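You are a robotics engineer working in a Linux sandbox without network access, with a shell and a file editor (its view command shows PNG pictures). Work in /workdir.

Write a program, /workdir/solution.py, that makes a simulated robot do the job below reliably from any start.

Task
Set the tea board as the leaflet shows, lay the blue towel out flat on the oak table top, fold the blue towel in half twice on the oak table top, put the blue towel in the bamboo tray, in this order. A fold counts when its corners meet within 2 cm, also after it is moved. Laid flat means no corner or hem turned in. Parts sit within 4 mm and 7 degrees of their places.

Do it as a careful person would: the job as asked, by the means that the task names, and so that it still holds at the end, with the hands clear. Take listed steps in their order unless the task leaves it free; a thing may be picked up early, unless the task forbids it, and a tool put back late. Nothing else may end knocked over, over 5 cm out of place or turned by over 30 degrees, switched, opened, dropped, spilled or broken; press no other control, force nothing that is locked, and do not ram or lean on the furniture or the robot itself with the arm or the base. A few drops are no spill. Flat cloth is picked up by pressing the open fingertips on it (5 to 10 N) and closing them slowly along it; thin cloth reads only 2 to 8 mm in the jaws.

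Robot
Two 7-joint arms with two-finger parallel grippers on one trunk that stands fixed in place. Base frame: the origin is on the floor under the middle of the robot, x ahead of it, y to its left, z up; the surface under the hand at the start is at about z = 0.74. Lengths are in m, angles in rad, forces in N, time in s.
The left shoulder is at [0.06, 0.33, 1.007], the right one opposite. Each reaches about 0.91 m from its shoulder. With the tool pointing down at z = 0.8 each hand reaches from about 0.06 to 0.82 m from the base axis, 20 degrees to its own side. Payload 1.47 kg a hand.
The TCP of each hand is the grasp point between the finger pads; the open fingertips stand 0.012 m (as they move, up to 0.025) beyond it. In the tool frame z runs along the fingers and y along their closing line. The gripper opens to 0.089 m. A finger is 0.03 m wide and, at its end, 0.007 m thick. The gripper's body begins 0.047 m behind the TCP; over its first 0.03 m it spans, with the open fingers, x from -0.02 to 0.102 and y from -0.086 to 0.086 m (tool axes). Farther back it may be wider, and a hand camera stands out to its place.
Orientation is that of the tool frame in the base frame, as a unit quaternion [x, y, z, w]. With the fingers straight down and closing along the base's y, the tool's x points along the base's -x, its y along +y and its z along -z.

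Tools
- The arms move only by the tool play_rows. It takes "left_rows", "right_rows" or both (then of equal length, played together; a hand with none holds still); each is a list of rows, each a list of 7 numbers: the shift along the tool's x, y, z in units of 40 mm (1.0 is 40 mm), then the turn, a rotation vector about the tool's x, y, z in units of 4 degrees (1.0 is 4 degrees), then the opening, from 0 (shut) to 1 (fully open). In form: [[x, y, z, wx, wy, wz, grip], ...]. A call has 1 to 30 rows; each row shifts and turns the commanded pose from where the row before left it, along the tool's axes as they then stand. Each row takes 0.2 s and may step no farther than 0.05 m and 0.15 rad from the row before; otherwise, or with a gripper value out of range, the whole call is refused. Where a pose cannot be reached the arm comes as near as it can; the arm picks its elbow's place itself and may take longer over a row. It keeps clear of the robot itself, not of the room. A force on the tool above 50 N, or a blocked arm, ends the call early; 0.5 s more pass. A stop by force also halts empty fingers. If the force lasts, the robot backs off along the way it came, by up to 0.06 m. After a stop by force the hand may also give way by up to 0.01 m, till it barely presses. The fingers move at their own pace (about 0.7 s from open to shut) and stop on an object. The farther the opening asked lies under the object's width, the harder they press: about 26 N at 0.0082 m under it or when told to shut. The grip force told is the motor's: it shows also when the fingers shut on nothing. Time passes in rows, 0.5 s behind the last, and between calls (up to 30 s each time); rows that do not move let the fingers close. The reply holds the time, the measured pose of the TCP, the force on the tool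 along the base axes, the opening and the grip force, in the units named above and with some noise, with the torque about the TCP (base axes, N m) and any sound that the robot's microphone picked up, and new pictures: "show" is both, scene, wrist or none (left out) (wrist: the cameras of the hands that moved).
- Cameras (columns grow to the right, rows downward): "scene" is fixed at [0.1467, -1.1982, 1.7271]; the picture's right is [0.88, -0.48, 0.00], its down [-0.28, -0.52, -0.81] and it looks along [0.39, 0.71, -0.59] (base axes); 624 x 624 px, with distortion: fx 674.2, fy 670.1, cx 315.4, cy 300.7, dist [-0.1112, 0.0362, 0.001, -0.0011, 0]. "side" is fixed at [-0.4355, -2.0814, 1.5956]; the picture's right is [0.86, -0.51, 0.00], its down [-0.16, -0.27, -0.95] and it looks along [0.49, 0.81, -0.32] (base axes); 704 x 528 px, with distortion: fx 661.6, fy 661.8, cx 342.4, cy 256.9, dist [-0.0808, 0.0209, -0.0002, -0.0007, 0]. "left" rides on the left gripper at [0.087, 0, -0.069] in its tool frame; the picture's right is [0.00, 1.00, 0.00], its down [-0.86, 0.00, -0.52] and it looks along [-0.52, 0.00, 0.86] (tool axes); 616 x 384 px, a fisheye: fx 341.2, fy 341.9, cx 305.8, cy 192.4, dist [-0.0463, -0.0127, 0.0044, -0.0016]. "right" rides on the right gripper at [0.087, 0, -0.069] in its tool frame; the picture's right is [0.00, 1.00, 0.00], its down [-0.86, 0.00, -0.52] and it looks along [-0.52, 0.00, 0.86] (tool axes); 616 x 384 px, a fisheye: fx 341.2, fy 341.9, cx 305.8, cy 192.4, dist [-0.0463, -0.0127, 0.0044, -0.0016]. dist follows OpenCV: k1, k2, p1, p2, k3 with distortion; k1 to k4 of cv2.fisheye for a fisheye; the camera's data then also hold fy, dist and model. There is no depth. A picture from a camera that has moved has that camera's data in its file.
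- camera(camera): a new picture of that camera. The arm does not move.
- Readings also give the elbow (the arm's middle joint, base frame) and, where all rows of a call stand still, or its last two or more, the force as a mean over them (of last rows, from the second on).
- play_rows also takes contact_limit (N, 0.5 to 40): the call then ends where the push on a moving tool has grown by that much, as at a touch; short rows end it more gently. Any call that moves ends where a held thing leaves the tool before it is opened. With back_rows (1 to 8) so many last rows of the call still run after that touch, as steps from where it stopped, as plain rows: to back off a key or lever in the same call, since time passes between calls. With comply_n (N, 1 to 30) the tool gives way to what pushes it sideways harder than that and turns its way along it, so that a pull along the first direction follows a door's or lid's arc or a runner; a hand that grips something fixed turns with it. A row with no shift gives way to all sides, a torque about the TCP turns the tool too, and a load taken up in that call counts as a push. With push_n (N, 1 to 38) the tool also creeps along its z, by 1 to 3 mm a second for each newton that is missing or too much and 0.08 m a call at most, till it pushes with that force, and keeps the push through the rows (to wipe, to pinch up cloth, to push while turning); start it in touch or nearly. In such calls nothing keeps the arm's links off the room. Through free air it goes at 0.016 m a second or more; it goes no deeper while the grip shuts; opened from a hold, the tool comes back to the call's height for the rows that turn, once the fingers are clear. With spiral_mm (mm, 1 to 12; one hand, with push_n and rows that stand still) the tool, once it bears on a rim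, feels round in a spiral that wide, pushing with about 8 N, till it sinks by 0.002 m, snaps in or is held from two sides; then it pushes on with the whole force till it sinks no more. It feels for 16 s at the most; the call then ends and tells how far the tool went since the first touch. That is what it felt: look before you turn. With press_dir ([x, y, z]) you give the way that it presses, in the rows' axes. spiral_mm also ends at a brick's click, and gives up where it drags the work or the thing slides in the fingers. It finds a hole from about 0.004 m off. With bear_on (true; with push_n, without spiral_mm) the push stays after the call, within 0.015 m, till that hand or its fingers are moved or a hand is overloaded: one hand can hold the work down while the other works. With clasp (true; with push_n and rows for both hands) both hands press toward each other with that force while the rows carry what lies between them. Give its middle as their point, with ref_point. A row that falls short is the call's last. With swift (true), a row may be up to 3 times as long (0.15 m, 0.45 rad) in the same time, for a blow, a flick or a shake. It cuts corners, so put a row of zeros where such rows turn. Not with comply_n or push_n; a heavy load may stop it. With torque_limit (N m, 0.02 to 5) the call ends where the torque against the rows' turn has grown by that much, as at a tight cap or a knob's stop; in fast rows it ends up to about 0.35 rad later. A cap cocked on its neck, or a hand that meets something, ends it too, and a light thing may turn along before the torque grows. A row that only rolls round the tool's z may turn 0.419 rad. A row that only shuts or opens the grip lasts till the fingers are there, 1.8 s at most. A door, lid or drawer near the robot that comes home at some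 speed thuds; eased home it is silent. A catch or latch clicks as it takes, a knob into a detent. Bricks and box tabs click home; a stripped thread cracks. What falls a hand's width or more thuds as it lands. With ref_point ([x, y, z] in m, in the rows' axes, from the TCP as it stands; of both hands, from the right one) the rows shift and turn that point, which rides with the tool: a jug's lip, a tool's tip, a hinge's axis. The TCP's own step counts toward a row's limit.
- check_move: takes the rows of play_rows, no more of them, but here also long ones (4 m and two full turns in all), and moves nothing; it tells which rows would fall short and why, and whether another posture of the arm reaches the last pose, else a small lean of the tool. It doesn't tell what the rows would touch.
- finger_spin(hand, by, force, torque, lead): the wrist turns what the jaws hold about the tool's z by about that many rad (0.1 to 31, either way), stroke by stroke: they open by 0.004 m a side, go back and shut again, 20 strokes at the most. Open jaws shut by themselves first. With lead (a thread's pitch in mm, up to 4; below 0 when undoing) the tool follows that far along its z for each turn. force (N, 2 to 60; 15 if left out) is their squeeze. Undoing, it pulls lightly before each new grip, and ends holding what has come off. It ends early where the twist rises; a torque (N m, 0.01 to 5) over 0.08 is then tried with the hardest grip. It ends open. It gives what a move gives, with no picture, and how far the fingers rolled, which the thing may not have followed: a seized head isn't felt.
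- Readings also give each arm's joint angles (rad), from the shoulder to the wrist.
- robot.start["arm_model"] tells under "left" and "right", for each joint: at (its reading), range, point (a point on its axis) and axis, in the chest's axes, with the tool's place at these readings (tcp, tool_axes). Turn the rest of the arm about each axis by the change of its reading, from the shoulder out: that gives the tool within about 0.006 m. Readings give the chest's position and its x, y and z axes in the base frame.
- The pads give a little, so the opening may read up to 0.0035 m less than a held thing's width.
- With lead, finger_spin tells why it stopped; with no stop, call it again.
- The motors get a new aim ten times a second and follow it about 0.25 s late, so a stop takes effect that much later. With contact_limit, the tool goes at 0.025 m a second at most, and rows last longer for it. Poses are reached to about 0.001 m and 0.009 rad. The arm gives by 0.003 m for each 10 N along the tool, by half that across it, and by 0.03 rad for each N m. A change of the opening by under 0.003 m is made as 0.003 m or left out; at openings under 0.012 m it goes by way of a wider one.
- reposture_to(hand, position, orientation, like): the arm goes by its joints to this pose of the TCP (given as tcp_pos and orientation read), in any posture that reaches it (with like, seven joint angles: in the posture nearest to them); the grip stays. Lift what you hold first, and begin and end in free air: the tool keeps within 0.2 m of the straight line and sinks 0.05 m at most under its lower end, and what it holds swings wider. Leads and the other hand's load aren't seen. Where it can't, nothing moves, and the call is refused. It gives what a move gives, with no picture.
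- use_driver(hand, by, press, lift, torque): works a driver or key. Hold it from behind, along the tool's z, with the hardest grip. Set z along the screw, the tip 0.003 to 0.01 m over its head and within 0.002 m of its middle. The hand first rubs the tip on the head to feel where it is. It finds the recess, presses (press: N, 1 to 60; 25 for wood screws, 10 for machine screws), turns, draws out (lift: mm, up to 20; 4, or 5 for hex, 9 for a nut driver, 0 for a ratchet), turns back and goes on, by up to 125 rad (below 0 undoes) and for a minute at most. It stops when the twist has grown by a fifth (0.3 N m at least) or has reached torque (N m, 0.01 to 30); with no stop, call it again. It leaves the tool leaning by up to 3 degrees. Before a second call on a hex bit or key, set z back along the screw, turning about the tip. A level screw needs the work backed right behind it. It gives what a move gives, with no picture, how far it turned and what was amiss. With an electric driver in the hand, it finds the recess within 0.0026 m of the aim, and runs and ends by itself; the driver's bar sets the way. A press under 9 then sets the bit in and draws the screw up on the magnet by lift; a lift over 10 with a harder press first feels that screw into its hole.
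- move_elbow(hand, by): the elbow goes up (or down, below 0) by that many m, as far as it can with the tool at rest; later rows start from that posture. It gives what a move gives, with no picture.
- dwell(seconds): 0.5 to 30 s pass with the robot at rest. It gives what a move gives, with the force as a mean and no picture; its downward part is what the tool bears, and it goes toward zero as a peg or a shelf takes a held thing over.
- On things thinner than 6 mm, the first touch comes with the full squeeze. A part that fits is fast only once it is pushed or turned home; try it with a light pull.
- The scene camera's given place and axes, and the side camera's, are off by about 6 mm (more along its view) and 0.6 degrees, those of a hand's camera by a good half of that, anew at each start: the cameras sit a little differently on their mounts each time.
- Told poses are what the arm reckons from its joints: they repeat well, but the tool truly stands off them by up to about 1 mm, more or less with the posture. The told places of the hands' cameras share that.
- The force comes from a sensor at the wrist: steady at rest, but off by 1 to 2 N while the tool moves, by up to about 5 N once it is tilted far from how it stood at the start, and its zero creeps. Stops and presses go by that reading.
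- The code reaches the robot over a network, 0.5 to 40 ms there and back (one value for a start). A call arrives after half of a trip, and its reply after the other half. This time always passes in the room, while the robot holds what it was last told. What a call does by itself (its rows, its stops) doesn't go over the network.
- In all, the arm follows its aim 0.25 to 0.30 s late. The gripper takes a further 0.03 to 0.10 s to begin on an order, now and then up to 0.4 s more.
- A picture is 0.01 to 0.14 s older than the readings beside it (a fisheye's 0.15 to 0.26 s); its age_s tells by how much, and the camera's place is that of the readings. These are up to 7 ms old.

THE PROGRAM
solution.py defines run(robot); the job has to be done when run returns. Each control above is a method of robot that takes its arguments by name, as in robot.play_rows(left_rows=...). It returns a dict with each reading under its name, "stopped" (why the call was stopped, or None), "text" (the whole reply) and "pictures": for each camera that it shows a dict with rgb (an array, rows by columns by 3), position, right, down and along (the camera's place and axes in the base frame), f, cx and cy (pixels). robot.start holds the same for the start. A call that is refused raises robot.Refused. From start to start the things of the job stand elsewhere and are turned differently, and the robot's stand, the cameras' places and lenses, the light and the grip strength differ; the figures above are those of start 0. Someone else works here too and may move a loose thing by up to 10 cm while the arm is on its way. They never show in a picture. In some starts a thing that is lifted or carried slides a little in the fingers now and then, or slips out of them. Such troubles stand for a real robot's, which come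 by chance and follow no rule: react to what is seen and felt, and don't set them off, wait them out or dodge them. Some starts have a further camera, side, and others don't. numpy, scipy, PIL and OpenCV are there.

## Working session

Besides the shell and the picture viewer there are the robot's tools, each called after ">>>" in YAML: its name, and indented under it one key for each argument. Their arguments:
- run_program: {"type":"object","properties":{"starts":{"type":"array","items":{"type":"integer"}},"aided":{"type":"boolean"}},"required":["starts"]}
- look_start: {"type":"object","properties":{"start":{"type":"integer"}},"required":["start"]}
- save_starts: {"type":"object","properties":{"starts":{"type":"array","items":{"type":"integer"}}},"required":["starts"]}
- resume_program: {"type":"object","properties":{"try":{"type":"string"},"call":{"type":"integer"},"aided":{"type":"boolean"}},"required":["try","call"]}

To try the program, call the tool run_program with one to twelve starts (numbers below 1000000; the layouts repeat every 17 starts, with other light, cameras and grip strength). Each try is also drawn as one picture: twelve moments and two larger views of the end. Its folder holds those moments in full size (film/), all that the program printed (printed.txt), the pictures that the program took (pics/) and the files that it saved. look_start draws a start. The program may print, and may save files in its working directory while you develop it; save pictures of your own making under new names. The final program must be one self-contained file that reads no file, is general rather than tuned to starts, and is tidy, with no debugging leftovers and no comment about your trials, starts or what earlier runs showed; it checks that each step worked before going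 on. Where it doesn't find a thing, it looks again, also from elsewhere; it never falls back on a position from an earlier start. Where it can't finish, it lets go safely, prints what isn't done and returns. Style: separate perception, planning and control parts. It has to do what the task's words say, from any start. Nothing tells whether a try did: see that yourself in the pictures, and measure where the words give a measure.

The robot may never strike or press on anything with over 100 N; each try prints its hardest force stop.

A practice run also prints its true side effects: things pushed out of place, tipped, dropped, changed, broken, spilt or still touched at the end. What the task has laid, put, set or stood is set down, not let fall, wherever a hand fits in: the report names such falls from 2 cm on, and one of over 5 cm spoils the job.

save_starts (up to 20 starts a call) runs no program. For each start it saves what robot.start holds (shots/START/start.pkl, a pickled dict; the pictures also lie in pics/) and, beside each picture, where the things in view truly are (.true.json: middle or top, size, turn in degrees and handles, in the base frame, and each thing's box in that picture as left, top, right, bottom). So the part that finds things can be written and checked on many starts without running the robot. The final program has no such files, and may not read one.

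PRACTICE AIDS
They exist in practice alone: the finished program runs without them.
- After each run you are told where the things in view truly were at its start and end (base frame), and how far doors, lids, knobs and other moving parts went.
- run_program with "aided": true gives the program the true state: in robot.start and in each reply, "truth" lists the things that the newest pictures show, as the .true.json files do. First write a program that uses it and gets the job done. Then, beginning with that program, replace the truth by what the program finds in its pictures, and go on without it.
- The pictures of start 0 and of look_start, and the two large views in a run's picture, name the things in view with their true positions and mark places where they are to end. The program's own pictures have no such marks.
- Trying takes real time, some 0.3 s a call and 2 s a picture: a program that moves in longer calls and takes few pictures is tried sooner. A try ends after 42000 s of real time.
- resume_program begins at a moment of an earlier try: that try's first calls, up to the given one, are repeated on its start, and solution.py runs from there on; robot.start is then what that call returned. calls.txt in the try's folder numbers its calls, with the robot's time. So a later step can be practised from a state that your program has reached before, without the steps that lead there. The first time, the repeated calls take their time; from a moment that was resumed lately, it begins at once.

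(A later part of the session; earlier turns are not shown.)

View /tmp/a.png

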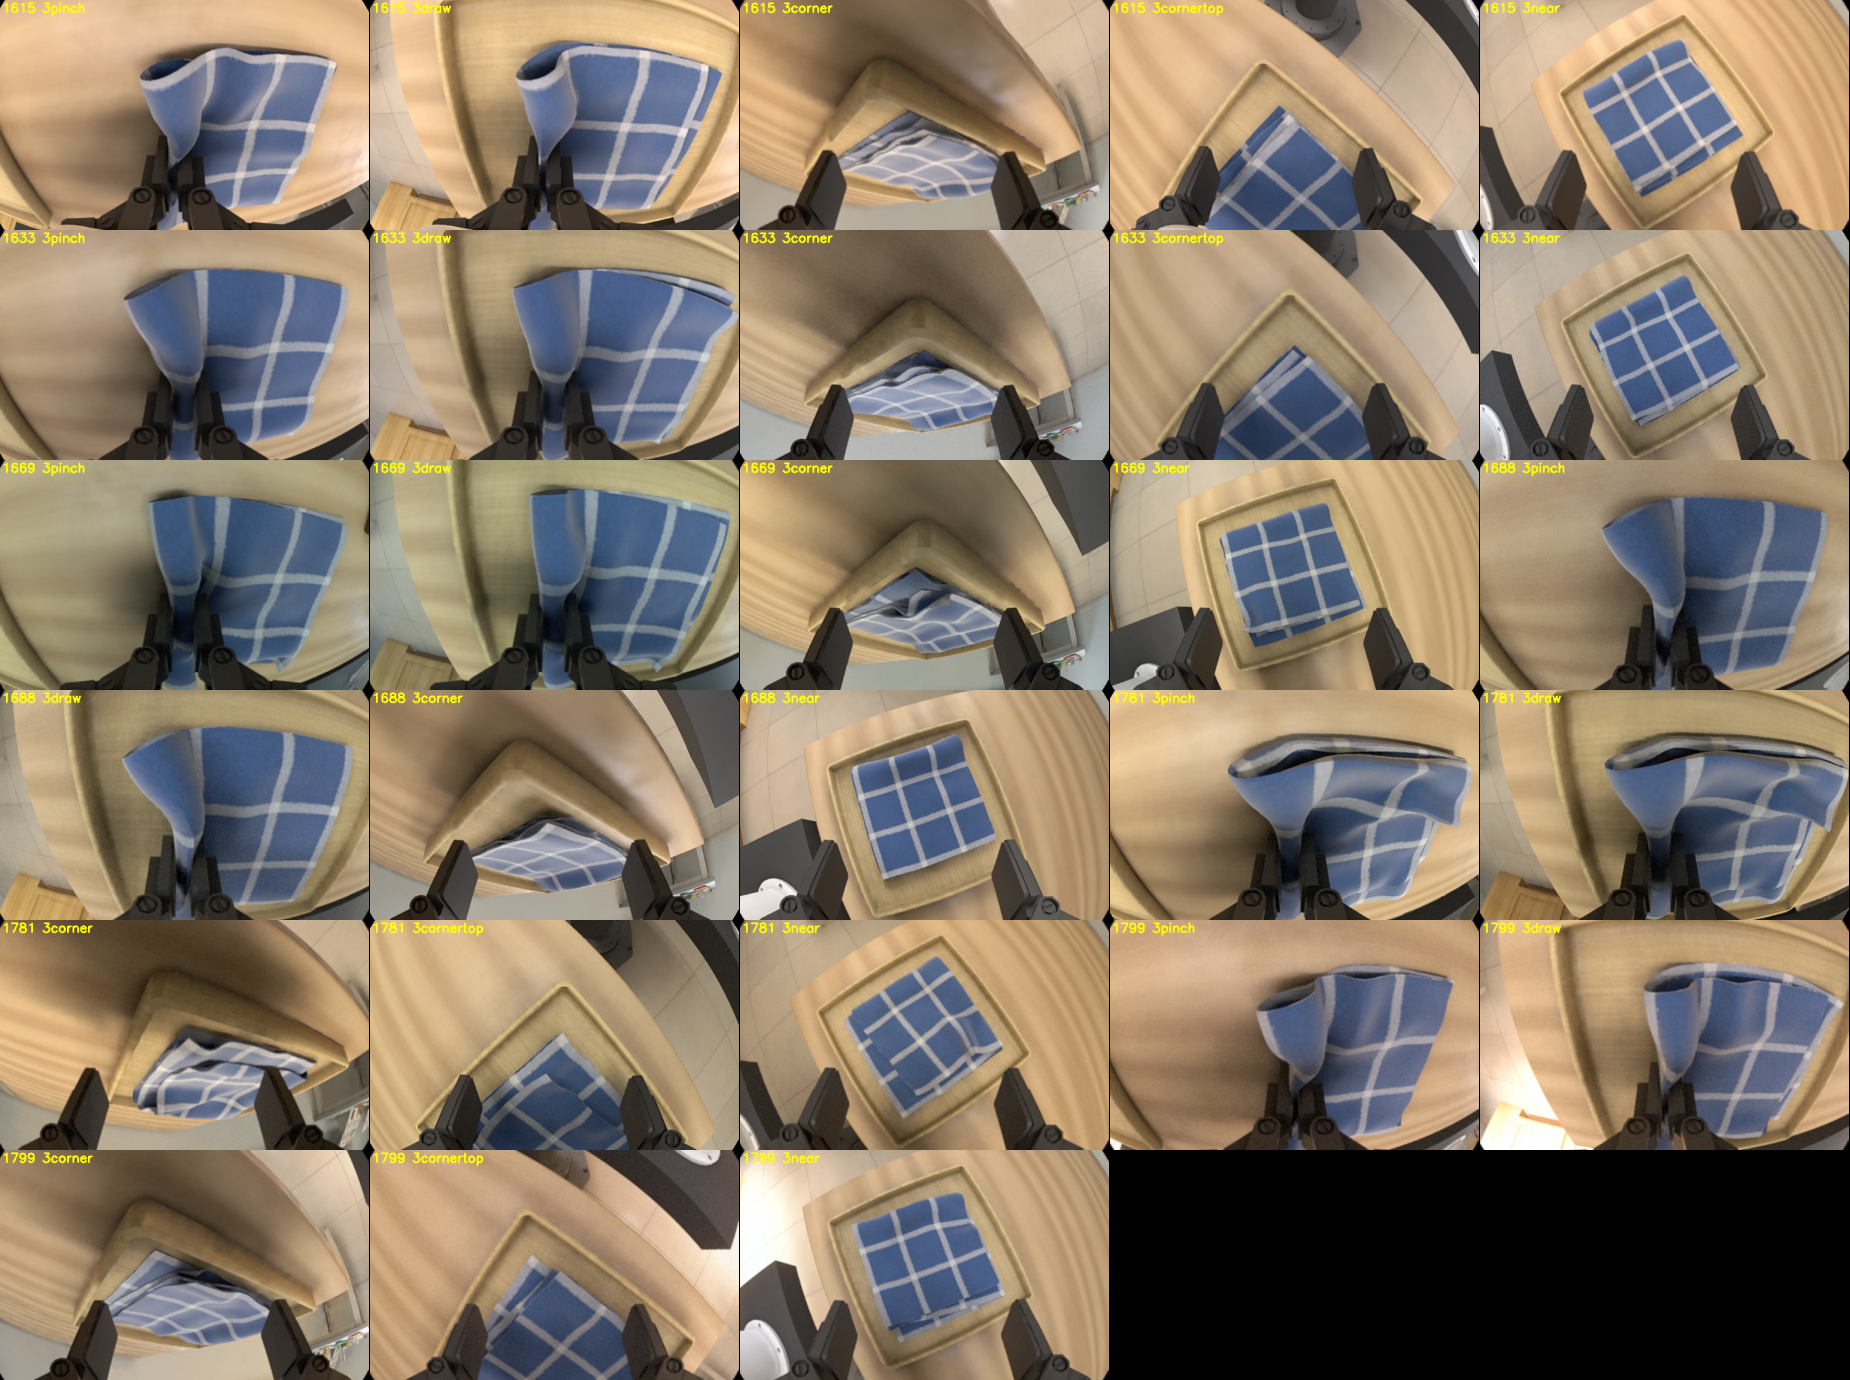

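```bash
cd /workdir && ls && wc -l parts/*.py && cp -r parts old/parts_038 && cat build.sh && cat parts/70_tea.py
```

```text
build.sh
dev
old
parts
pics
rep
runs
shots
solution.py
start0
    16 parts/00_head.py
    87 parts/10_geometry.py
    72 parts/20_view.py
   275 parts/22_tea_sight.py
    90 parts/24_table_sight.py
    61 parts/25_tray_sight.py
   190 parts/26_cloth_sight.py
   168 parts/40_plan.py
   493 parts/44_cloth_plan.py
   136 parts/50_control.py
    70 parts/60_station.py
   294 parts/70_tea.py
   174 parts/75_cloth_hands.py
   240 parts/80_towel.py
  2366 total
#!/bin/bash
# usage: build.sh dev/expN.py
cd /workdir && cat parts/*.py dev/wrap.py "$@" > solution.py && python3 -c "import ast;ast.parse(open('solution.py').read())" && wc -l solution.py

# ---------------------------------------------------------------- the job: the tea set

class TeaSet:
    """As the leaflet shows: the teapot in the big ring, with its spout to the left when seen
    from it toward the cups; then the infuser in it, the lid on that, and a cup in each small ring."""

    HAND = "right"
    LOOKOUTS = ((0.41, 0.02), (0.41, -0.36), (0.3, -0.2), (0.33, 0.1), (0.48, -0.52), (0.55, -0.15))
    FOOT_OVER_BOARD = {POT: 0.0, INFUSER: 0.028, LID: 0.059, CUP: 0.0}
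    SEATED = 0.0025         # a part that stops higher than this over its seat has landed on an edge
    TRIES = 6

    def __init__(self, station):
        self.station, self.arms = station, station.arms
        self.board = None
        self.loose, self.placed = [], []
        self.towel = np.zeros((0, 3))

    def run(self):
        for hand in SHOULDER:
            self.arms.reposture(hand, self.station.home(hand))
        self.survey(self.calibrate())
        for kind in (POT, INFUSER, LID):
            self.set_part(kind, POT_SEAT)
        for seat in sorted(CUP_SEATS, key=lambda seat: -self.board.point(seat)[0]):
            self.set_part(CUP, seat)

    # -- finding things

    def lookout(self, index):
        place = at(self.LOOKOUTS[index], self.station.z)
        pose = looking_at(place, 0.43, allowed_yaw(self.HAND, place, 0.0), 0.42)
        return self.station.look_from(self.HAND, pose, MAX_OPENING)

    def find_board(self):
        views = []
        for index in range(len(self.LOOKOUTS)):
            views.append(self.lookout(index))
            found = [find_board(view, self.station.z, MAP_LOW, MAP_HIGH) for view in views[-2:] if index > 0]
            if any(found):
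                self.board = max(filter(None, found), key=lambda board: board.quality)
                return views
        raise Unfinished("the tea board was not found")

    def calibrate(self):
        """Looks at the board from all round, to learn how the camera sits on the hand.
        Returns the views from the lookouts."""
        for _ in range(3):
            far = self.find_board()
            middle = self.board.point((0, 0))
            stands = ((allowed_yaw(self.HAND, middle, 0.0), 0.27, 0.0), (-1.57, 0.24, 0.3), (-3.14, 0.3, 0.6), (-4.6, 0.24, 0.1))
            near = [self.station.look_from(self.HAND, looking_at(middle, distance, yaw, tilt), ceiling=0.12)
                    for yaw, distance, tilt in stands]
            mount, board = calibrate(near + far[-2:], self.board)
            if all(fit_board([view], board).quality > 0.55 for view in near):
                self.station.mounts[self.HAND], self.board = mount, board
                for view in far:
                    view.remount(mount)
                return far
        raise Unfinished("the tea board could not be measured")

    def survey(self, views=()):
        """Finds the loose parts afresh, from more places as long as some are missing."""
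        views, self.loose = list(views), []
        for index in range(len(self.LOOKOUTS)):
            if index >= len(views):
                views.append(self.lookout(index))
                self.follow_board(views[index])
            self.station.table.add(views[index], self.station.z)
            self.station.table.add_under(board_points(self.board))
            self.note_parts(views[index])
            if index > 0 and not any(self.missing(kind) for kind in self.FOOT_OVER_BOARD):
                break
        self.towel = towel_points(views, self.station.z)
        self.station.table.add_under(np.vstack([self.towel] + [body_points(thing) for thing in self.loose]))
        for pot in (thing for thing in self.loose if thing.kind is POT):
            pot.spout, _ = find_spout(views, pot.foot)

    def missing(self, kind, among=None):
        among = self.loose + self.placed if among is None else among
        return (4 if kind is CUP else 1) - sum(thing.kind is kind for thing in among)

    def note_parts(self, view):
        """Adds what the view shows to the loose parts; of two at one place, the clearer is kept."""
        surface = ndimage.binary_dilation(self.station.table.surface(), np.ones((9, 9)))
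        things = list(self.loose)
        for kind in (kind for kind in self.FOOT_OVER_BOARD if self.missing(kind, self.placed)):
            for thing in find_parts(view, kind, self.station.z, MAP_LOW, MAP_HIGH, 6):
                if self.over_board(thing.foot):
                    top = view.slide_to(thing.foot + kind.height * UP, self.station.z + BOARD_TOP + kind.height)
                    thing = fit_part(view, kind, top - kind.height * UP)
                if surface[map_cells(thing.foot)]:
                    thing.quality += 0.3 * (kind is POT) - 0.3 * norm(thing.foot[:2] - view.place[:2])
                    things.append(thing)
        self.loose = []
        for thing in sorted(things, key=lambda thing: -thing.quality):
            apart = all(norm((thing.foot - other.foot)[:2]) > 0.6 * (thing.kind.radius + other.kind.radius)
                        for other in self.loose + self.placed)
            if apart and self.missing(thing.kind):
                self.loose.append(thing)

    def over_board(self, place):
        return bool(np.all(abs(turned(place[:2] - self.board.middle[:2], -self.board.yaw)) < BOARD_SIZE / 2))

    def free_rings(self, but=None):
        """The rings that nothing hides, leaving out the one at the place but."""
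        hidden = [thing.foot for thing in self.placed] + ([] if but is None else [but])
        return [ring for ring in RINGS if all(norm((self.board.point(ring[0]) - h)[:2]) > 0.02 for h in hidden)]

    def follow_board(self, view, but=None):
        """Measures the board anew, and tells if it has been moved; what stands on it has gone along."""
        rings = self.free_rings(but)
        here = fit_board([view], self.board, rings)
        found = here if here.quality > 0.45 else find_board(view, self.station.z, MAP_LOW, MAP_HIGH, rings)
        if found is None or (found is not here and found.quality < here.quality + 0.2):
            return False
        found.yaw = self.board.yaw + wrap(found.yaw - self.board.yaw, math.pi)
        shift = max(norm(found.point(seat) - self.board.point(seat)) for seat, _, _ in RINGS)
        print("   board", round(shift * 1000, 1), round(found.quality, 2))
        if norm(view.place - found.middle) > 0.3 and shift < 0.012:
            return False
        for thing in self.placed:
            local = turned(thing.foot[:2] - self.board.middle[:2], -self.board.yaw)
            thing.foot = at(found.point(local), thing.foot[2])
            thing.spout += found.yaw - self.board.yaw
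        self.board = found
        return shift > 0.005

    def clutter(self, but=None):
        things = [body_points(thing) for thing in self.loose + self.placed if thing is not but]
        return np.vstack(things + [board_points(self.board), self.towel, self.station.table.backdrop(self.station.z)])

    def seat_of(self, kind, local):
        if kind in (INFUSER, LID):
            return at(self.placed[-1].foot, self.board.point(local)[2] + self.FOOT_OVER_BOARD[kind])
        return self.board.point(local)

    def hover(self, thing, yaw):
        back = 0.04 * heading(yaw) if thing.kind is POT else np.zeros(2)
        pose = Pose(thing.foot + at(-back, thing.kind.height + 0.06), yaw)
        self.station.travel({self.HAND: pose}, {self.HAND: approach_opening(thing.kind)}, rest=2, ceiling=0.15)
        self.station.swing_elbow_out(self.HAND)
        return self.station.view(self.HAND)

    def refind(self, thing, view, least=0.45):
        """Measures a part anew, if it is still near where it was."""
        found = fit_part(view, thing.kind, thing.foot)
        if found.quality < least:
            near = find_parts(view, thing.kind, thing.foot[2], thing.foot[:2] - 0.12, thing.foot[:2] + 0.12)
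            others = [other for other in self.loose + self.placed if other is not thing and other.kind is thing.kind]
            near = [t for t in near if all(norm((t.foot - other.foot)[:2]) > 0.025 for other in others)]
            found = min(near, key=lambda t: norm(t.foot - thing.foot), default=None)
        thing.quality = found.quality if found else 0.0
        if found:
            thing.foot = found.foot
        return found is not None

    def measure_pot(self, pot):
        """Tells the spout from the handle, from the side."""
        for _ in range(3):
            low, high = yaw_range(self.HAND, pot.foot)
            yaws = [yaw for yaw in wrap(pot.spout) + math.pi * np.arange(-2.5, 2) if low <= yaw <= high]
            yaw = min(yaws, key=lambda yaw: abs(yaw - self.arms.pose(self.HAND).yaw))
            view = self.station.look_from(self.HAND, looking_at(pot.foot + 0.04 * UP, 0.22, yaw, -0.15), ceiling=0.15)
            if not self.refind(pot, view):
                return False
            pot.spout, margin = find_spout([view], pot.foot)
            if margin > 0.08 and abs(wrap(pot.spout - yaw - math.pi / 2, math.pi)) < 0.7:
                return True
        return False

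    # -- moving them

    def set_part(self, kind, local):
        for _ in range(self.TRIES):
            things = [thing for thing in self.loose if thing.kind is kind]
            if things:
                thing = min(things, key=lambda thing: norm(thing.foot - self.board.point(local)))
                if self.take_and_set(thing, local):
                    self.loose.remove(thing)
                    self.placed.append(thing)
                    return
                if thing.quality > 0:
                    continue
            self.survey()
        raise Unfinished(f"the {kind.name} is not in its place")

    def take_and_set(self, thing, local):
        """One try. If it fails, thing.quality tells whether the thing's place is still known."""
        kind = thing.kind
        if kind is POT and not self.measure_pot(thing):
            return False
        take, put = plan_grip(self.HAND, thing, self.seat_of(kind, local), self.board.yaw + math.pi / 2,
                              self.clutter(but=thing), self.arms.pose(self.HAND).yaw)
        before = thing.foot
        if not self.refind(thing, self.hover(thing, take)) or norm(thing.foot - before) > 0.012:
            return False
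        if not self.grip(thing, take):
            return False
        origin, gap = thing.foot, self.deliver(thing, local, put)
        if gap is None and self.holds(kind) and self.carry(thing, origin, take):
            self.lower(holding(kind, origin, take))
        self.let_go(kind)
        thing.quality = 0.0
        return gap is not None and self.is_seated(thing, local, sure=gap < self.SEATED)

    def grip(self, thing, yaw):
        kind = thing.kind
        pose = holding(kind, thing.foot, yaw)
        over = pose.shifted(UP * (kind.height - kind.grip_height + 0.004))
        if self.arms.go(self.HAND, over.at_height(self.arms.pose(self.HAND).p[2]), over, rest=2, speed=0.15):
            last = fit_part(self.station.view(self.HAND), kind, thing.foot)
            print("   last look", kind.name, np.round((last.foot - thing.foot) * 1000, 1), round(last.quality, 2))
            self.arms.go(self.HAND, pose, speed=0.025, contact_limit=7)
        if norm(self.arms.pose(self.HAND).p - pose.p) < 0.004:
            self.arms.jaws({self.HAND: max(0.0, kind.grip_width - 0.012)})
            if self.holds(kind):
                return True
        self.let_go(kind)
        return False

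    def holds(self, kind):
        return abs(self.arms.opening(self.HAND) - kind.grip_width + 0.001) < 0.005

    def deliver(self, thing, local, yaw):
        """Carries a held part to its seat, also if that has moved, and lowers it there.
        Returns how far above the seat it stopped, or None."""
        kind, start = thing.kind, self.arms.pose(self.HAND)
        spout_offset, in_hand = thing.spout - start.yaw, start.p[2] - thing.foot[2]
        for _ in range(3):
            if kind is POT:
                yaw += wrap(self.board.yaw + math.pi / 2 - spout_offset - yaw)
            if not self.carry(thing, self.seat_of(kind, local), yaw):
                return None
            if self.follow_board(self.station.view(self.HAND), but=thing.foot):
                continue
            thing.foot, thing.spout = self.seat_of(kind, local), yaw + spout_offset
            fingers_on_pot = 0.008 if kind is INFUSER else 0.0
            gap = self.feel_into_seat(Pose(thing.foot + (in_hand + fingers_on_pot) * UP, yaw))
            return gap if self.holds(kind) else None
        return None

    def carry(self, thing, seat, yaw):
        """Brings a held part to just over a seat; False if it did not get there."""
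        kind, start = thing.kind, self.arms.pose(self.HAND)
        clutter, in_hand = self.clutter(but=thing), holding(kind, np.zeros(3), yaw).p
        radius = 0.08 if kind is POT else max(kind.radius, kind.grip_width / 2 + 0.013) + 0.007
        end = seat + (0.052 if kind is INFUSER else 0.024) * UP
        way = plan_carry(start.p - in_hand, end, radius, clutter, self.station.table.surface())
        lengths = np.cumsum([1e-6] + [norm((b - a)[:2]) + 1e-6 for a, b in zip(way, way[1:])])
        poses = [holding(kind, foot, start.yaw + share * (yaw - start.yaw))
                 for foot, share in zip(way, (lengths - lengths[0]) / (lengths[-1] - lengths[0]))]
        poses = keep_clear(poses, kind.grip_width, clutter) + [holding(kind, end, yaw)]
        arrived = self.arms.go(self.HAND, *poses, speed=0.16, rest=2)
        thing.foot = self.arms.pose(self.HAND).p - in_hand
        return arrived and self.holds(kind)

    def lower(self, goal, over=0.0):
        """Lowers the hand until its load touches; returns how far above the goal that was."""
        here = self.arms.pose(self.HAND)
        over = goal.at_height(max(here.p[2], goal.p[2] + over))
        self.arms.go(self.HAND, here.at_height(over.p[2]), over, rest=1, speed=0.05)
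        self.arms.go(self.HAND, goal.shifted(-0.005 * UP), speed=0.015, contact_limit=3)
        print("   lower: ended", np.round((self.arms.pose(self.HAND).p - goal.p) * 1000, 1))
        return self.arms.pose(self.HAND).p[2] - goal.p[2]

    def feel_into_seat(self, goal):
        """Lowers a part; if it lands on an edge, tries a little to each side."""
        tries = [(self.lower(goal), goal)]
        for side in spokes(4):
            if tries[-1][0] < self.SEATED:
                break
            beside = goal.shifted(at(0.0016 * side, 0.0))
            tries.append((self.lower(beside, tries[-1][0] + 0.002), beside))
        gap, best = min(tries, key=lambda tried: tried[0])
        return gap if best is tries[-1][1] else self.lower(best, tries[-1][0] + 0.002)

    def let_go(self, kind):
        self.arms.jaws({self.HAND: approach_opening(kind)})
        here = self.arms.pose(self.HAND)
        self.arms.go(self.HAND, here.shifted(UP * (kind.height - kind.grip_height + 0.01)), speed=0.1)

    def is_seated(self, thing, local, sure):
        """Looks at a part that was set down; unless it was felt to sit, the picture has to be clear."""
        view = self.hover(thing, self.arms.pose(self.HAND).yaw)
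        self.follow_board(view, but=thing.foot)
        seat = self.seat_of(thing.kind, local)
        if not self.refind(thing, view, 0.25 if sure else 0.45):
            return False
        print("   seated:", thing.kind.name, np.round((thing.foot - seat) * 1000, 1), round(thing.quality, 2))
        miss = norm((thing.foot - seat)[:2])
        return miss < 0.004 if sure else miss < 0.002 and thing.quality > 0.8
```

```bash
cd /workdir && cat parts/75_cloth_hands.py parts/80_towel.py
```

```text
# ---------------------------------------------------------------- control: hands on the towel

class ClothHands:
    """Pinches the towel with one hand or two, moves it by the fingertips and lets go of it."""

    EMPTY = 0.0007          # jaws that close to less than this hold nothing
    FIRM = 0.0013           # and to less than this, too little
    ASIDE = 0.22            # how far outward a hand waits that has nothing to do

    def __init__(self, station):
        self.station, self.arms, self.z = station, station.arms, station.z
        self.hands = []

    def tips(self, hand):
        pose = self.arms.pose(hand)
        return pose.p + TIP * pose.axes[:, 2]

    def middle(self):
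        return np.mean([self.tips(hand) for hand in self.hands], axis=0)

    def yaws(self):
        return {hand: self.arms.pose(hand).yaw for hand in SHOULDER}

    def holding(self):
        return [hand for hand in self.hands if self.arms.opening(hand) > self.EMPTY]

    def approach(self, grasp, shut=False):
        """Brings the hands over their holds; a hand that has none gets out of the way."""
        poses = {hand: hold.pose(grasp.yaws[hand], self.z).shifted(0.07 * UP) for hand, hold in grasp.holds.items()}
        openings = {hand: 0.0 if shut else hold.opening for hand, hold in grasp.holds.items()}
        if len(poses) == 1:
            other = OTHER[next(iter(poses))]
            return self.station.travel({**poses, other: self.station.home(other, self.ASIDE)}, openings, rest=1, ceiling=0.15)
        across = poses["left"].p - poses["right"].p
        more = unit(across) * max(0.0, 0.26 - norm(across)) / 2 + 0.055 * UP
        wide = {"left": poses["left"].shifted(more), "right": poses["right"].shifted(more * [-1, -1, 1])}
        return self.station.travel(wide, openings, ceiling=0.15) and \
            self.arms.move({hand: [within_reach(hand, pose)] for hand, pose in poses.items()}, speed=0.15, rest=1)

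    def touch_down(self, poses):
        """Lowers the hands to poses in which the fingertips would be on the table; False if something is in the way."""
        self.hands = list(poses)
        if not self.arms.move({hand: [pose.shifted(0.028 * UP)] for hand, pose in poses.items()}, speed=0.12):
            return False
        self.arms.move({hand: [pose.shifted(0.004 * UP)] for hand, pose in poses.items()}, speed=0.025, contact_limit=8)
        return all(self.arms.pose(hand).p[2] < pose.p[2] + 0.018 for hand, pose in poses.items())

    def pinch(self, grasp):
        """Presses the open fingertips down and shuts them slowly; True if every hand has cloth."""
        if not self.touch_down({hand: hold.pose(grasp.yaws[hand], self.z) for hand, hold in grasp.holds.items()}):
            return False
        hold = max(grasp.holds.values(), key=lambda hold: hold.opening)
        rows = round(hold.opening / 0.0068 + hold.creep / 0.006)
        self.arms.jaws(dict.fromkeys(self.hands, 0.0), rows=rows, before=6, after=1, push_n=hold.push,
                       shifts={hand: at(each.creep * heading(each.way), 0.0) for hand, each in grasp.holds.items()})
        self.seen("pressed")
        if hold.push > 7:
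            self.arms.jaws(dict.fromkeys(self.hands, 0.0), rows=3, after=1, shifts=dict.fromkeys(self.hands, 0.0004 * hold.push * UP))
        return all(self.FIRM < self.arms.opening(hand) and self.tips(hand)[2] < self.z + 0.018 for hand in self.hands)

    def scoop(self, hand, flip):
        """Slips the lower finger under the end that rests on a wall, and shuts the upper one on it."""
        self.hands = [hand]
        poses, shut = flip.scoop_poses(self.z)
        return (self.arms.go(hand, poses[1], speed=0.08) and self.arms.go(hand, *poses[2:], speed=0.025, contact_limit=6)
                and self.arms.jaws({hand: 0.0}, rows=7, after=2, shifts={hand: shut.p - poses[-1].p})
                and self.arms.opening(hand) > self.FIRM)

    def smooth(self, grasp):
        """Presses the shut fingertips on the cloth and opens them, which draws out a crease."""
        (hand, hold), = grasp.holds.items()
        if self.touch_down({hand: replace(hold, opening=0.0).pose(grasp.yaws[hand], self.z)}):
            self.arms.jaws({hand: hold.opening}, rows=round(hold.opening / 0.008), before=3, after=1, push_n=5)
        self.lift_off()

    def carry(self, way, turns=None, leans=None, slack=0.0, speed=0.2, lowest=lambda hand: 0.0, **options):
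        """Takes the point between the fingertips along a way; turns and leans, if given, are the
        hands' at each stop. True if it got there with the cloth in all hands."""
        paths, way = {}, np.array(way)
        for hand in self.hands:
            offset, yaw = (self.tips(hand) - self.middle())[:2], self.arms.pose(hand).yaw
            places = at(way, way[:, 2].clip(self.z + lowest(hand)))
            paths[hand] = [fingertips_at(hand, place + at(turned(offset - slack / 2 * unit(offset), turn), 0.0), yaw + turn, lean)
                           for place, turn, lean in zip(places, turns or [0.0] * len(way), leans or [(0, 0)] * len(way))]
        return self.arms.move(paths, speed=speed, **options) and self.holding() == self.hands

    def stretch(self, most):
        """Draws the hands apart until the cloth is taut."""
        apart = norm(self.tips("left") - self.tips("right"))
        if apart < most - 0.004:
            self.carry([self.middle()], slack=apart - most, speed=0.014, contact_limit=2.5)

    def hang(self, lay, turn, speed):
        """Lifts the cloth and turns it on the way to the start of the lay."""
        start, first = self.middle(), lay.track()[0] + self.z * UP
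        high = at(lay.middle if lay.length > 0.75 * SIDE else start, first[2])
        rise = [start + 0.04 * UP, at((2 * start + high) / 3, self.z + 0.62 * (high[2] - self.z)), high]
        shares = (0.25, 0.5, 0.75, 1.0)
        return self.carry(rise + [high + share * (first - high) for share in shares],
                          [0, 0, 0] + [share * turn for share in shares], [(0, 0)] * 3 + [share * lay.leans()[0] for share in shares],
                          slack=0.003, speed=speed, rest=2)

    def lay_down(self, lay, speed):
        return self.carry(lay.track() + self.z * UP, leans=lay.leans(), slack=0.004, speed=speed, lowest=lay.lowest, rest=1)

    def tip_over(self, way):
        """Lets go of an edge that was dragged along a way, and flattens it where it was held."""
        if not self.carry([at(self.middle()[:2] + 0.005 * heading(way), self.z + 0.006)], speed=0.03):
            return False
        poses = {hand: self.arms.pose(hand).shifted((self.z - self.tips(hand)[2]) * UP) for hand in self.hands}
        self.arms.jaws(dict.fromkeys(self.hands, 0.03), rows=2)
        self.across(poses, way, (0.0, 0.028), (0.018, 0.028), speed=0.1)
        self.across(poses, way, (0.018, 0.028), openings=dict.fromkeys(self.hands, 0.0), rest=1)
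        self.seen("released")
        if self.holding():
            return False
        self.flatten(poses, way)
        return True

    def smooth_hem(self, grasp):
        (hand, hold), = grasp.holds.items()
        poses, self.hands = {hand: fingertips_at(hand, at(hold.point, self.z), grasp.yaws[hand])}, [hand]
        self.across(poses, hold.way + math.pi, (0.018, 0.028), speed=0.1)
        self.flatten(poses, hold.way + math.pi)

    def flatten(self, poses, way):
        """An edge that was pinched stands curled, and would be tucked under if pressed as it is.
        So the shut fingertips tip it inward first, and then draw it flat along a way."""
        self.across(poses, way, (0.017, 0.021), (-0.01, 0.006), speed=0.035, rest=1)
        self.arms.jaws(dict.fromkeys(self.hands, 0.0), rows=4, before=3, push_n=4,
                       shifts={hand: 0.022 * closing_line(pose, way) for hand, pose in poses.items()})
        self.lift_off()
        self.seen("flat")

    def across(self, poses, way, *stops, **options):
        """Moves the hands across an edge, through stops that lie out from the poses and over them."""
        self.arms.move({hand: [pose.shifted(out * closing_line(pose, way) + height * UP) for out, height in stops]
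                        for hand, pose in poses.items()}, **options)

    def seen(self, tag):
        pass

    def lift_off(self):
        self.arms.move({hand: [self.arms.pose(hand).shifted(0.06 * UP)] for hand in self.hands}, speed=0.1)

    def turn_over(self, flip):
        poses = [tips_pose(place + self.z * UP, flip.yaw, lean) for place, lean in zip(*flip.arc())]
        return self.arms.go(self.hands[0], *poses, speed=0.1, rest=1) and self.holding() == self.hands

    def draw(self, lay, turn):
        """Draws the held towel along a lay without lifting all of it, and turns it on the first stretch."""
        first, way = at(self.middle()[:2] + 0.016 * heading(lay.way - turn), 0.012), lay.track()
        return self.carry(np.vstack([first, way]) + self.z * UP, [0.0] + [turn] * len(way), speed=0.08, rest=1)

    def set_down(self, place):
        """Brings held cloth down on the table as it comes, as near to a place as the arms allow."""
        for share in (1.0, 0.5, 0.0):
            here = self.middle()
            over = here + share * (at(place, min(here[2], self.z + 0.22)) - here)
            if here[2] > self.z + 0.035 and self.holding():
                self.hands = self.holding()
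                self.carry([over, at(over, self.z + 0.025)], speed=0.12)

    def let_go(self, way=None):
        """Opens the jaws and lifts them, drawing them off the cloth along a way."""
        away = np.zeros(2) if way is None else heading(way)
        self.arms.jaws(dict.fromkeys(self.hands, 0.05 if way is None else 0.03), rows=2)
        poses = {hand: self.arms.pose(hand) for hand in self.hands}
        self.arms.move({hand: [fingertips_at(hand, self.tips(hand) + by, pose.yaw, pose.lean)
                               for by in (at(0.03 * away, 0.018), at(0.035 * away, 0.07))]
                        for hand, pose in poses.items()}, speed=0.1)
        self.hands = []

# ---------------------------------------------------------------- the job: the towel

class Towel:
    """Spreads the towel, folds it twice and lays it in the tray. The right hand does the looking."""

    LOOKOUTS = ((0.42, 0.16), (0.4, -0.2), (0.3, 0.2), (0.55, 0.1), (0.45, -0.45))
    PATIENCE = 70           # how often the towel is taken up before it is folded as it lies
    STROKES = 5             # at most, after each lay

    def __init__(self, station, tea):
        self.station, self.arms, self.tea, self.z = station, station.arms, tea, station.z
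        self.hands = ClothHands(station)
        self.cloth = self.tray = self.around = None
        self.place = tea.towel[:, :2].mean(0) if len(tea.towel) else np.array(self.LOOKOUTS[0])
        self.barred = []            # hands and the places that they have failed to get to
        self.folder = "left"        # the hand that makes the second fold
        self.fold = 0.0             # the way that the last fold faces
        self.open_side = 0.0        # and the way that the towel's own corners lie in the folded towel
        self.curled = None          # the way that the hem faces that was held last
        self.takes = self.misses = 0

    def run(self):
        self.look()
        while True:
            self.spread()
            if self.fold_once() and self.fold_again() and self.stow():
                return
            if self.takes >= self.PATIENCE:
                raise Unfinished("the towel is not folded in the tray")
            self.loosen()

    def leeway(self, least):
        """What the checks let pass; it doubles over the last third of the patience."""
        return least * np.interp(self.takes / self.PATIENCE, (0.67, 1.0), (1.0, 2.0))

    # -- looking

    def view_of(self, place):
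        """A picture from high over a place, with the left hand out of it."""
        out = place - SHOULDER["right"][:2]
        slope = 1.6 * max(0.0, norm(out) - 0.72)
        pose = looking_at(at(place - 0.07 * unit(out), self.z), 0.45, angle_of(out) - math.pi, 0.6 + slope)
        aside = np.array([0.36, np.clip(place[1] + 0.36, 0.45, 0.65), self.z + 0.28])
        self.station.travel({"right": pose, "left": Pose(aside, allowed_yaw("left", aside, self.arms.pose("left").yaw))},
                            {"right": MAX_OPENING}, rest=2, ceiling=0.15)
        view = self.station.view("right")
        self.station.table.add(view, self.z)
        return view

    def find_tray(self):
        for place in ([] if self.tray is None else [self.tray.middle]) + [np.array(place) for place in self.LOOKOUTS]:
            found = find_tray(self.view_of(place), self.z)
            if found:
                self.tray = found
                return
        raise Unfinished("the tray was not found")

    def look(self, height=0.0):
        """Finds the towel, whose edges are at some height; the tray and the free room are brought up to date as well."""
        lookouts = iter(self.LOOKOUTS)
        for _ in range(len(self.LOOKOUTS) + 3):
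            view = self.view_of(self.place)
            cloth = Cloth(view, self.z + height, self.place)
            moved, self.place = norm(cloth.middle - self.place), cloth.middle
            if cloth.whole or (cloth.found and moved < 0.02):
                break
            if not cloth.found:
                self.place = np.array(next(lookouts, self.LOOKOUTS[0]))
        if not cloth.found:
            raise Unfinished("the towel was not found")
        fit = self.tray and fit_tray(view, self.tray, self.z)
        if not fit or fit.quality < 0.6 or norm(fit.middle - self.tray.middle) > 0.008:
            self.tray = find_tray(view, self.z) or self.tray
        if self.tray is None:
            self.find_tray()
        self.station.table.add_under(cloth.grid[cloth.mask][::5])
        self.tea.towel = np.zeros((0, 3))
        self.cloth = cloth
        self.around = Surroundings(self.station.table, self.tea.board, self.tray, self.tea.clutter(), self.z, self.barred)

    def still_there(self, grasp):
        """Whether a hand, over its hold, sees the towel where it was. Only the right camera's seat is known well."""
        hand = max(grasp.holds)
        radius, leeway = (0.14, 0.008) if self.cloth.frame and self.cloth.area > 0.4 * SIDE ** 2 else (0.06, 0.018)
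        moved = self.cloth.moved(self.station.view(hand), grasp.holds[hand].point, radius, self.z)
        print("    moved", hand, round(moved * 1000, 1), round(leeway * 1000))
        return moved < max(leeway, 0.014 * (hand == "left")) + 0.003 * self.misses

    # -- handling

    def take(self, grasp):
        """Pinches the towel; if that fails, looks at it again."""
        self.takes += 1
        if not self.hands.approach(grasp):
            self.barred += [(hand, hold.point) for hand, hold in grasp.holds.items()]
        elif self.still_there(grasp):
            if self.hands.pinch(grasp):
                self.misses, self.barred = 0, []
                return True
            self.hands.let_go()
        self.misses += 1
        self.look()
        return False

    def hang_and_lay(self, grasp, lay, speed):
        """Lays the held towel down, still holding it. True if it went as planned."""
        hands = self.hands
        if not hands.hang(lay, grasp.turn, speed):
            return False
        if len(hands.hands) == 2:
            hands.stretch(SIDE - 0.02)
        return hands.holding() == hands.hands and hands.lay_down(lay, speed)

    def put_down(self, lay):
        """Lets go of the towel, after bringing it down on the table if it is not there yet."""
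        hands = self.hands
        if len(hands.holding()) == 1 < len(hands.hands):
            hands.hands = hands.holding()
            empty = OTHER[hands.hands[0]]
            self.station.travel({empty: self.station.home(empty, hands.ASIDE)})
            if hands.middle()[2] > self.z + 0.2:
                lay = plan_tip_lay(self.around, hands.hands[0]) or lay
                hands.lay_down(lay, 0.2)
        hands.set_down(lay.middle)
        self.place = lay.middle
        hands.let_go(lay.way)

    def lay_anew(self, *planners):
        """Hangs the towel up and lays it down as the first planner that finds a way says."""
        depth = 0.036 + 0.012 * (self.misses % 3)
        plan = next(filter(None, (planner(self.cloth, self.around, self.hands.yaws(), depth) for planner in planners)), None)
        if plan is None:
            raise Unfinished("the towel lies where it cannot be taken")
        grasp, lay = plan
        if not self.take(grasp):
            return False
        self.place, self.curled = lay.middle, lay.way
        self.open_side += 2.0
        if not (self.hang_and_lay(grasp, lay, speed=0.2) and self.hands.tip_over(lay.way)):
            self.put_down(lay)
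        self.look()
        return True

    def smooth(self, leeway, done):
        """Makes one stroke, as that may shift the towel; False if there is none left to make."""
        strokes = [(self.hands.smooth_hem, stroke) for stroke in hem_strokes(self.cloth, self.curled, leeway)] if self.curled is not None else []
        strokes += [(self.hands.smooth, stroke) for stroke in corner_strokes(self.cloth.frame, leeway)]
        for make, stroke in strokes:
            fresh = all(make != other or norm(stroke.point - self.cloth.middle - place) > 0.03 for other, place in done)
            grasp = fresh and plan_stroke(stroke, self.around, self.hands.yaws())
            if grasp and self.hands.approach(grasp, shut=True):
                done.append((make, stroke.point - self.cloth.middle))
                make(grasp)
                self.look()
                return True
        return False

    # -- the steps

    def spread(self):
        """Lays the towel anew until it lies open, then smooths it. Where that gets no further,
        it is hung from one tip."""
        best, stalled, strokes = 0.0, 0.0, []
        while not self.cloth.is_flat(self.leeway(0.0075)):
            cloth = self.cloth
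            if cloth.is_open() and len(strokes) < self.STROKES and self.smooth(self.leeway(0.0075), strokes):
                continue
            if self.takes >= self.PATIENCE:
                raise Unfinished("the towel did not come flat")
            if not self.misses:
                stalled = 0.0 if cloth.area > best + 0.004 else stalled + np.interp(cloth.area / SIDE ** 2, (0.7, 0.9), (1.0, 0.25))
                best = max(best, cloth.area)
            planners = [plan_two_hand_spread, plan_one_hand_spread, partial(plan_unfold, self.open_side)]
            if stalled >= 2 or self.misses >= 3:
                planners.insert(0, planners[1 if cloth.area > 0.55 * SIDE ** 2 or self.takes % 2 else 2])
                best, stalled = 0.0, 0.0
            if self.lay_anew(*planners):
                strokes = []

    def loosen(self):
        """Undoes a fold that is not good enough, or moves an open towel that could not be folded where it lay."""
        unfold = partial(plan_unfold, self.open_side)
        for _ in range(3):
            if self.lay_anew(plan_two_hand_spread if self.cloth.is_open() else unfold, plan_one_hand_spread, unfold):
                return

    def fold_once(self):
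        for _ in range(3):
            plan = self.cloth.is_open() and plan_first_fold(self.cloth, self.around, self.hands.yaws())
            if plan and self.take(plan[0]):
                grasp, lay = plan
                done = self.hang_and_lay(grasp, lay, speed=0.11)
                self.put_down(lay)
                self.folder, self.fold, self.open_side = lay.rim_hand(), lay.way, lay.way + math.pi
                self.look(0.002)
                return done and self.is_folded(SIDE, SIDE / 2, 0.012)
        return False

    def fold_again(self):
        hands, hand = self.hands, self.folder
        for _ in range(3):
            flip = self.is_folded(SIDE, SIDE / 2, 0.014) and plan_second_fold(self.cloth, hand, self.around)
            if not flip:
                return False
            if self.come_to_scoop(hand, flip):
                if hands.scoop(hand, flip):
                    done = hands.turn_over(flip)
                    self.place = flip.places((SIDE / 4 - flip.far, 0.0))[0, :2]
                    hands.set_down(self.place)
                    hands.let_go(flip.way + math.pi)
                    self.fold, self.open_side = flip.way, angle_of(-heading(flip.way) - heading(self.fold))
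                    self.look(0.006)
                    return done and self.is_folded(SIDE / 2, SIDE / 2, 0.011)
                hands.let_go(flip.way)
            self.look(0.002)
        return False

    def come_to_scoop(self, hand, flip):
        """Brings a hand over the tray. True if the towel is still where it was then."""
        over, other = flip.scoop_poses(self.z)[0][0], OTHER[hand]
        return (self.station.travel({hand: over}, {hand: flip.OPENING}, rest=1, ceiling=0.15)
                and self.cloth.moved(self.station.view("right"), flip.foot, 0.1, self.z) < 0.006
                and self.station.travel({other: self.station.home(other, self.hands.ASIDE)}))

    def stow(self):
        hands = self.hands
        for _ in range(3):
            plan = self.is_folded(SIDE / 2, SIDE / 2, 0.014) and plan_stowing(self.cloth, self.folder, self.fold, self.around, hands.yaws())
            if plan and self.take(plan[0]):
                grasp, lay = plan
                done = hands.draw(lay, grasp.turn)
                hands.let_go()
                self.place, self.open_side = self.tray.middle, self.open_side + grasp.turn
                self.look(TRAY_FLOOR + 0.006)
                return done and self.is_folded(SIDE / 2, SIDE / 2, 0.011) and self.tray.beyond(self.cloth.outline).max() < 0
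        return False

    def is_folded(self, length, width, leeway):
        return self.cloth.misfit(length, width) < self.leeway(leeway)
```

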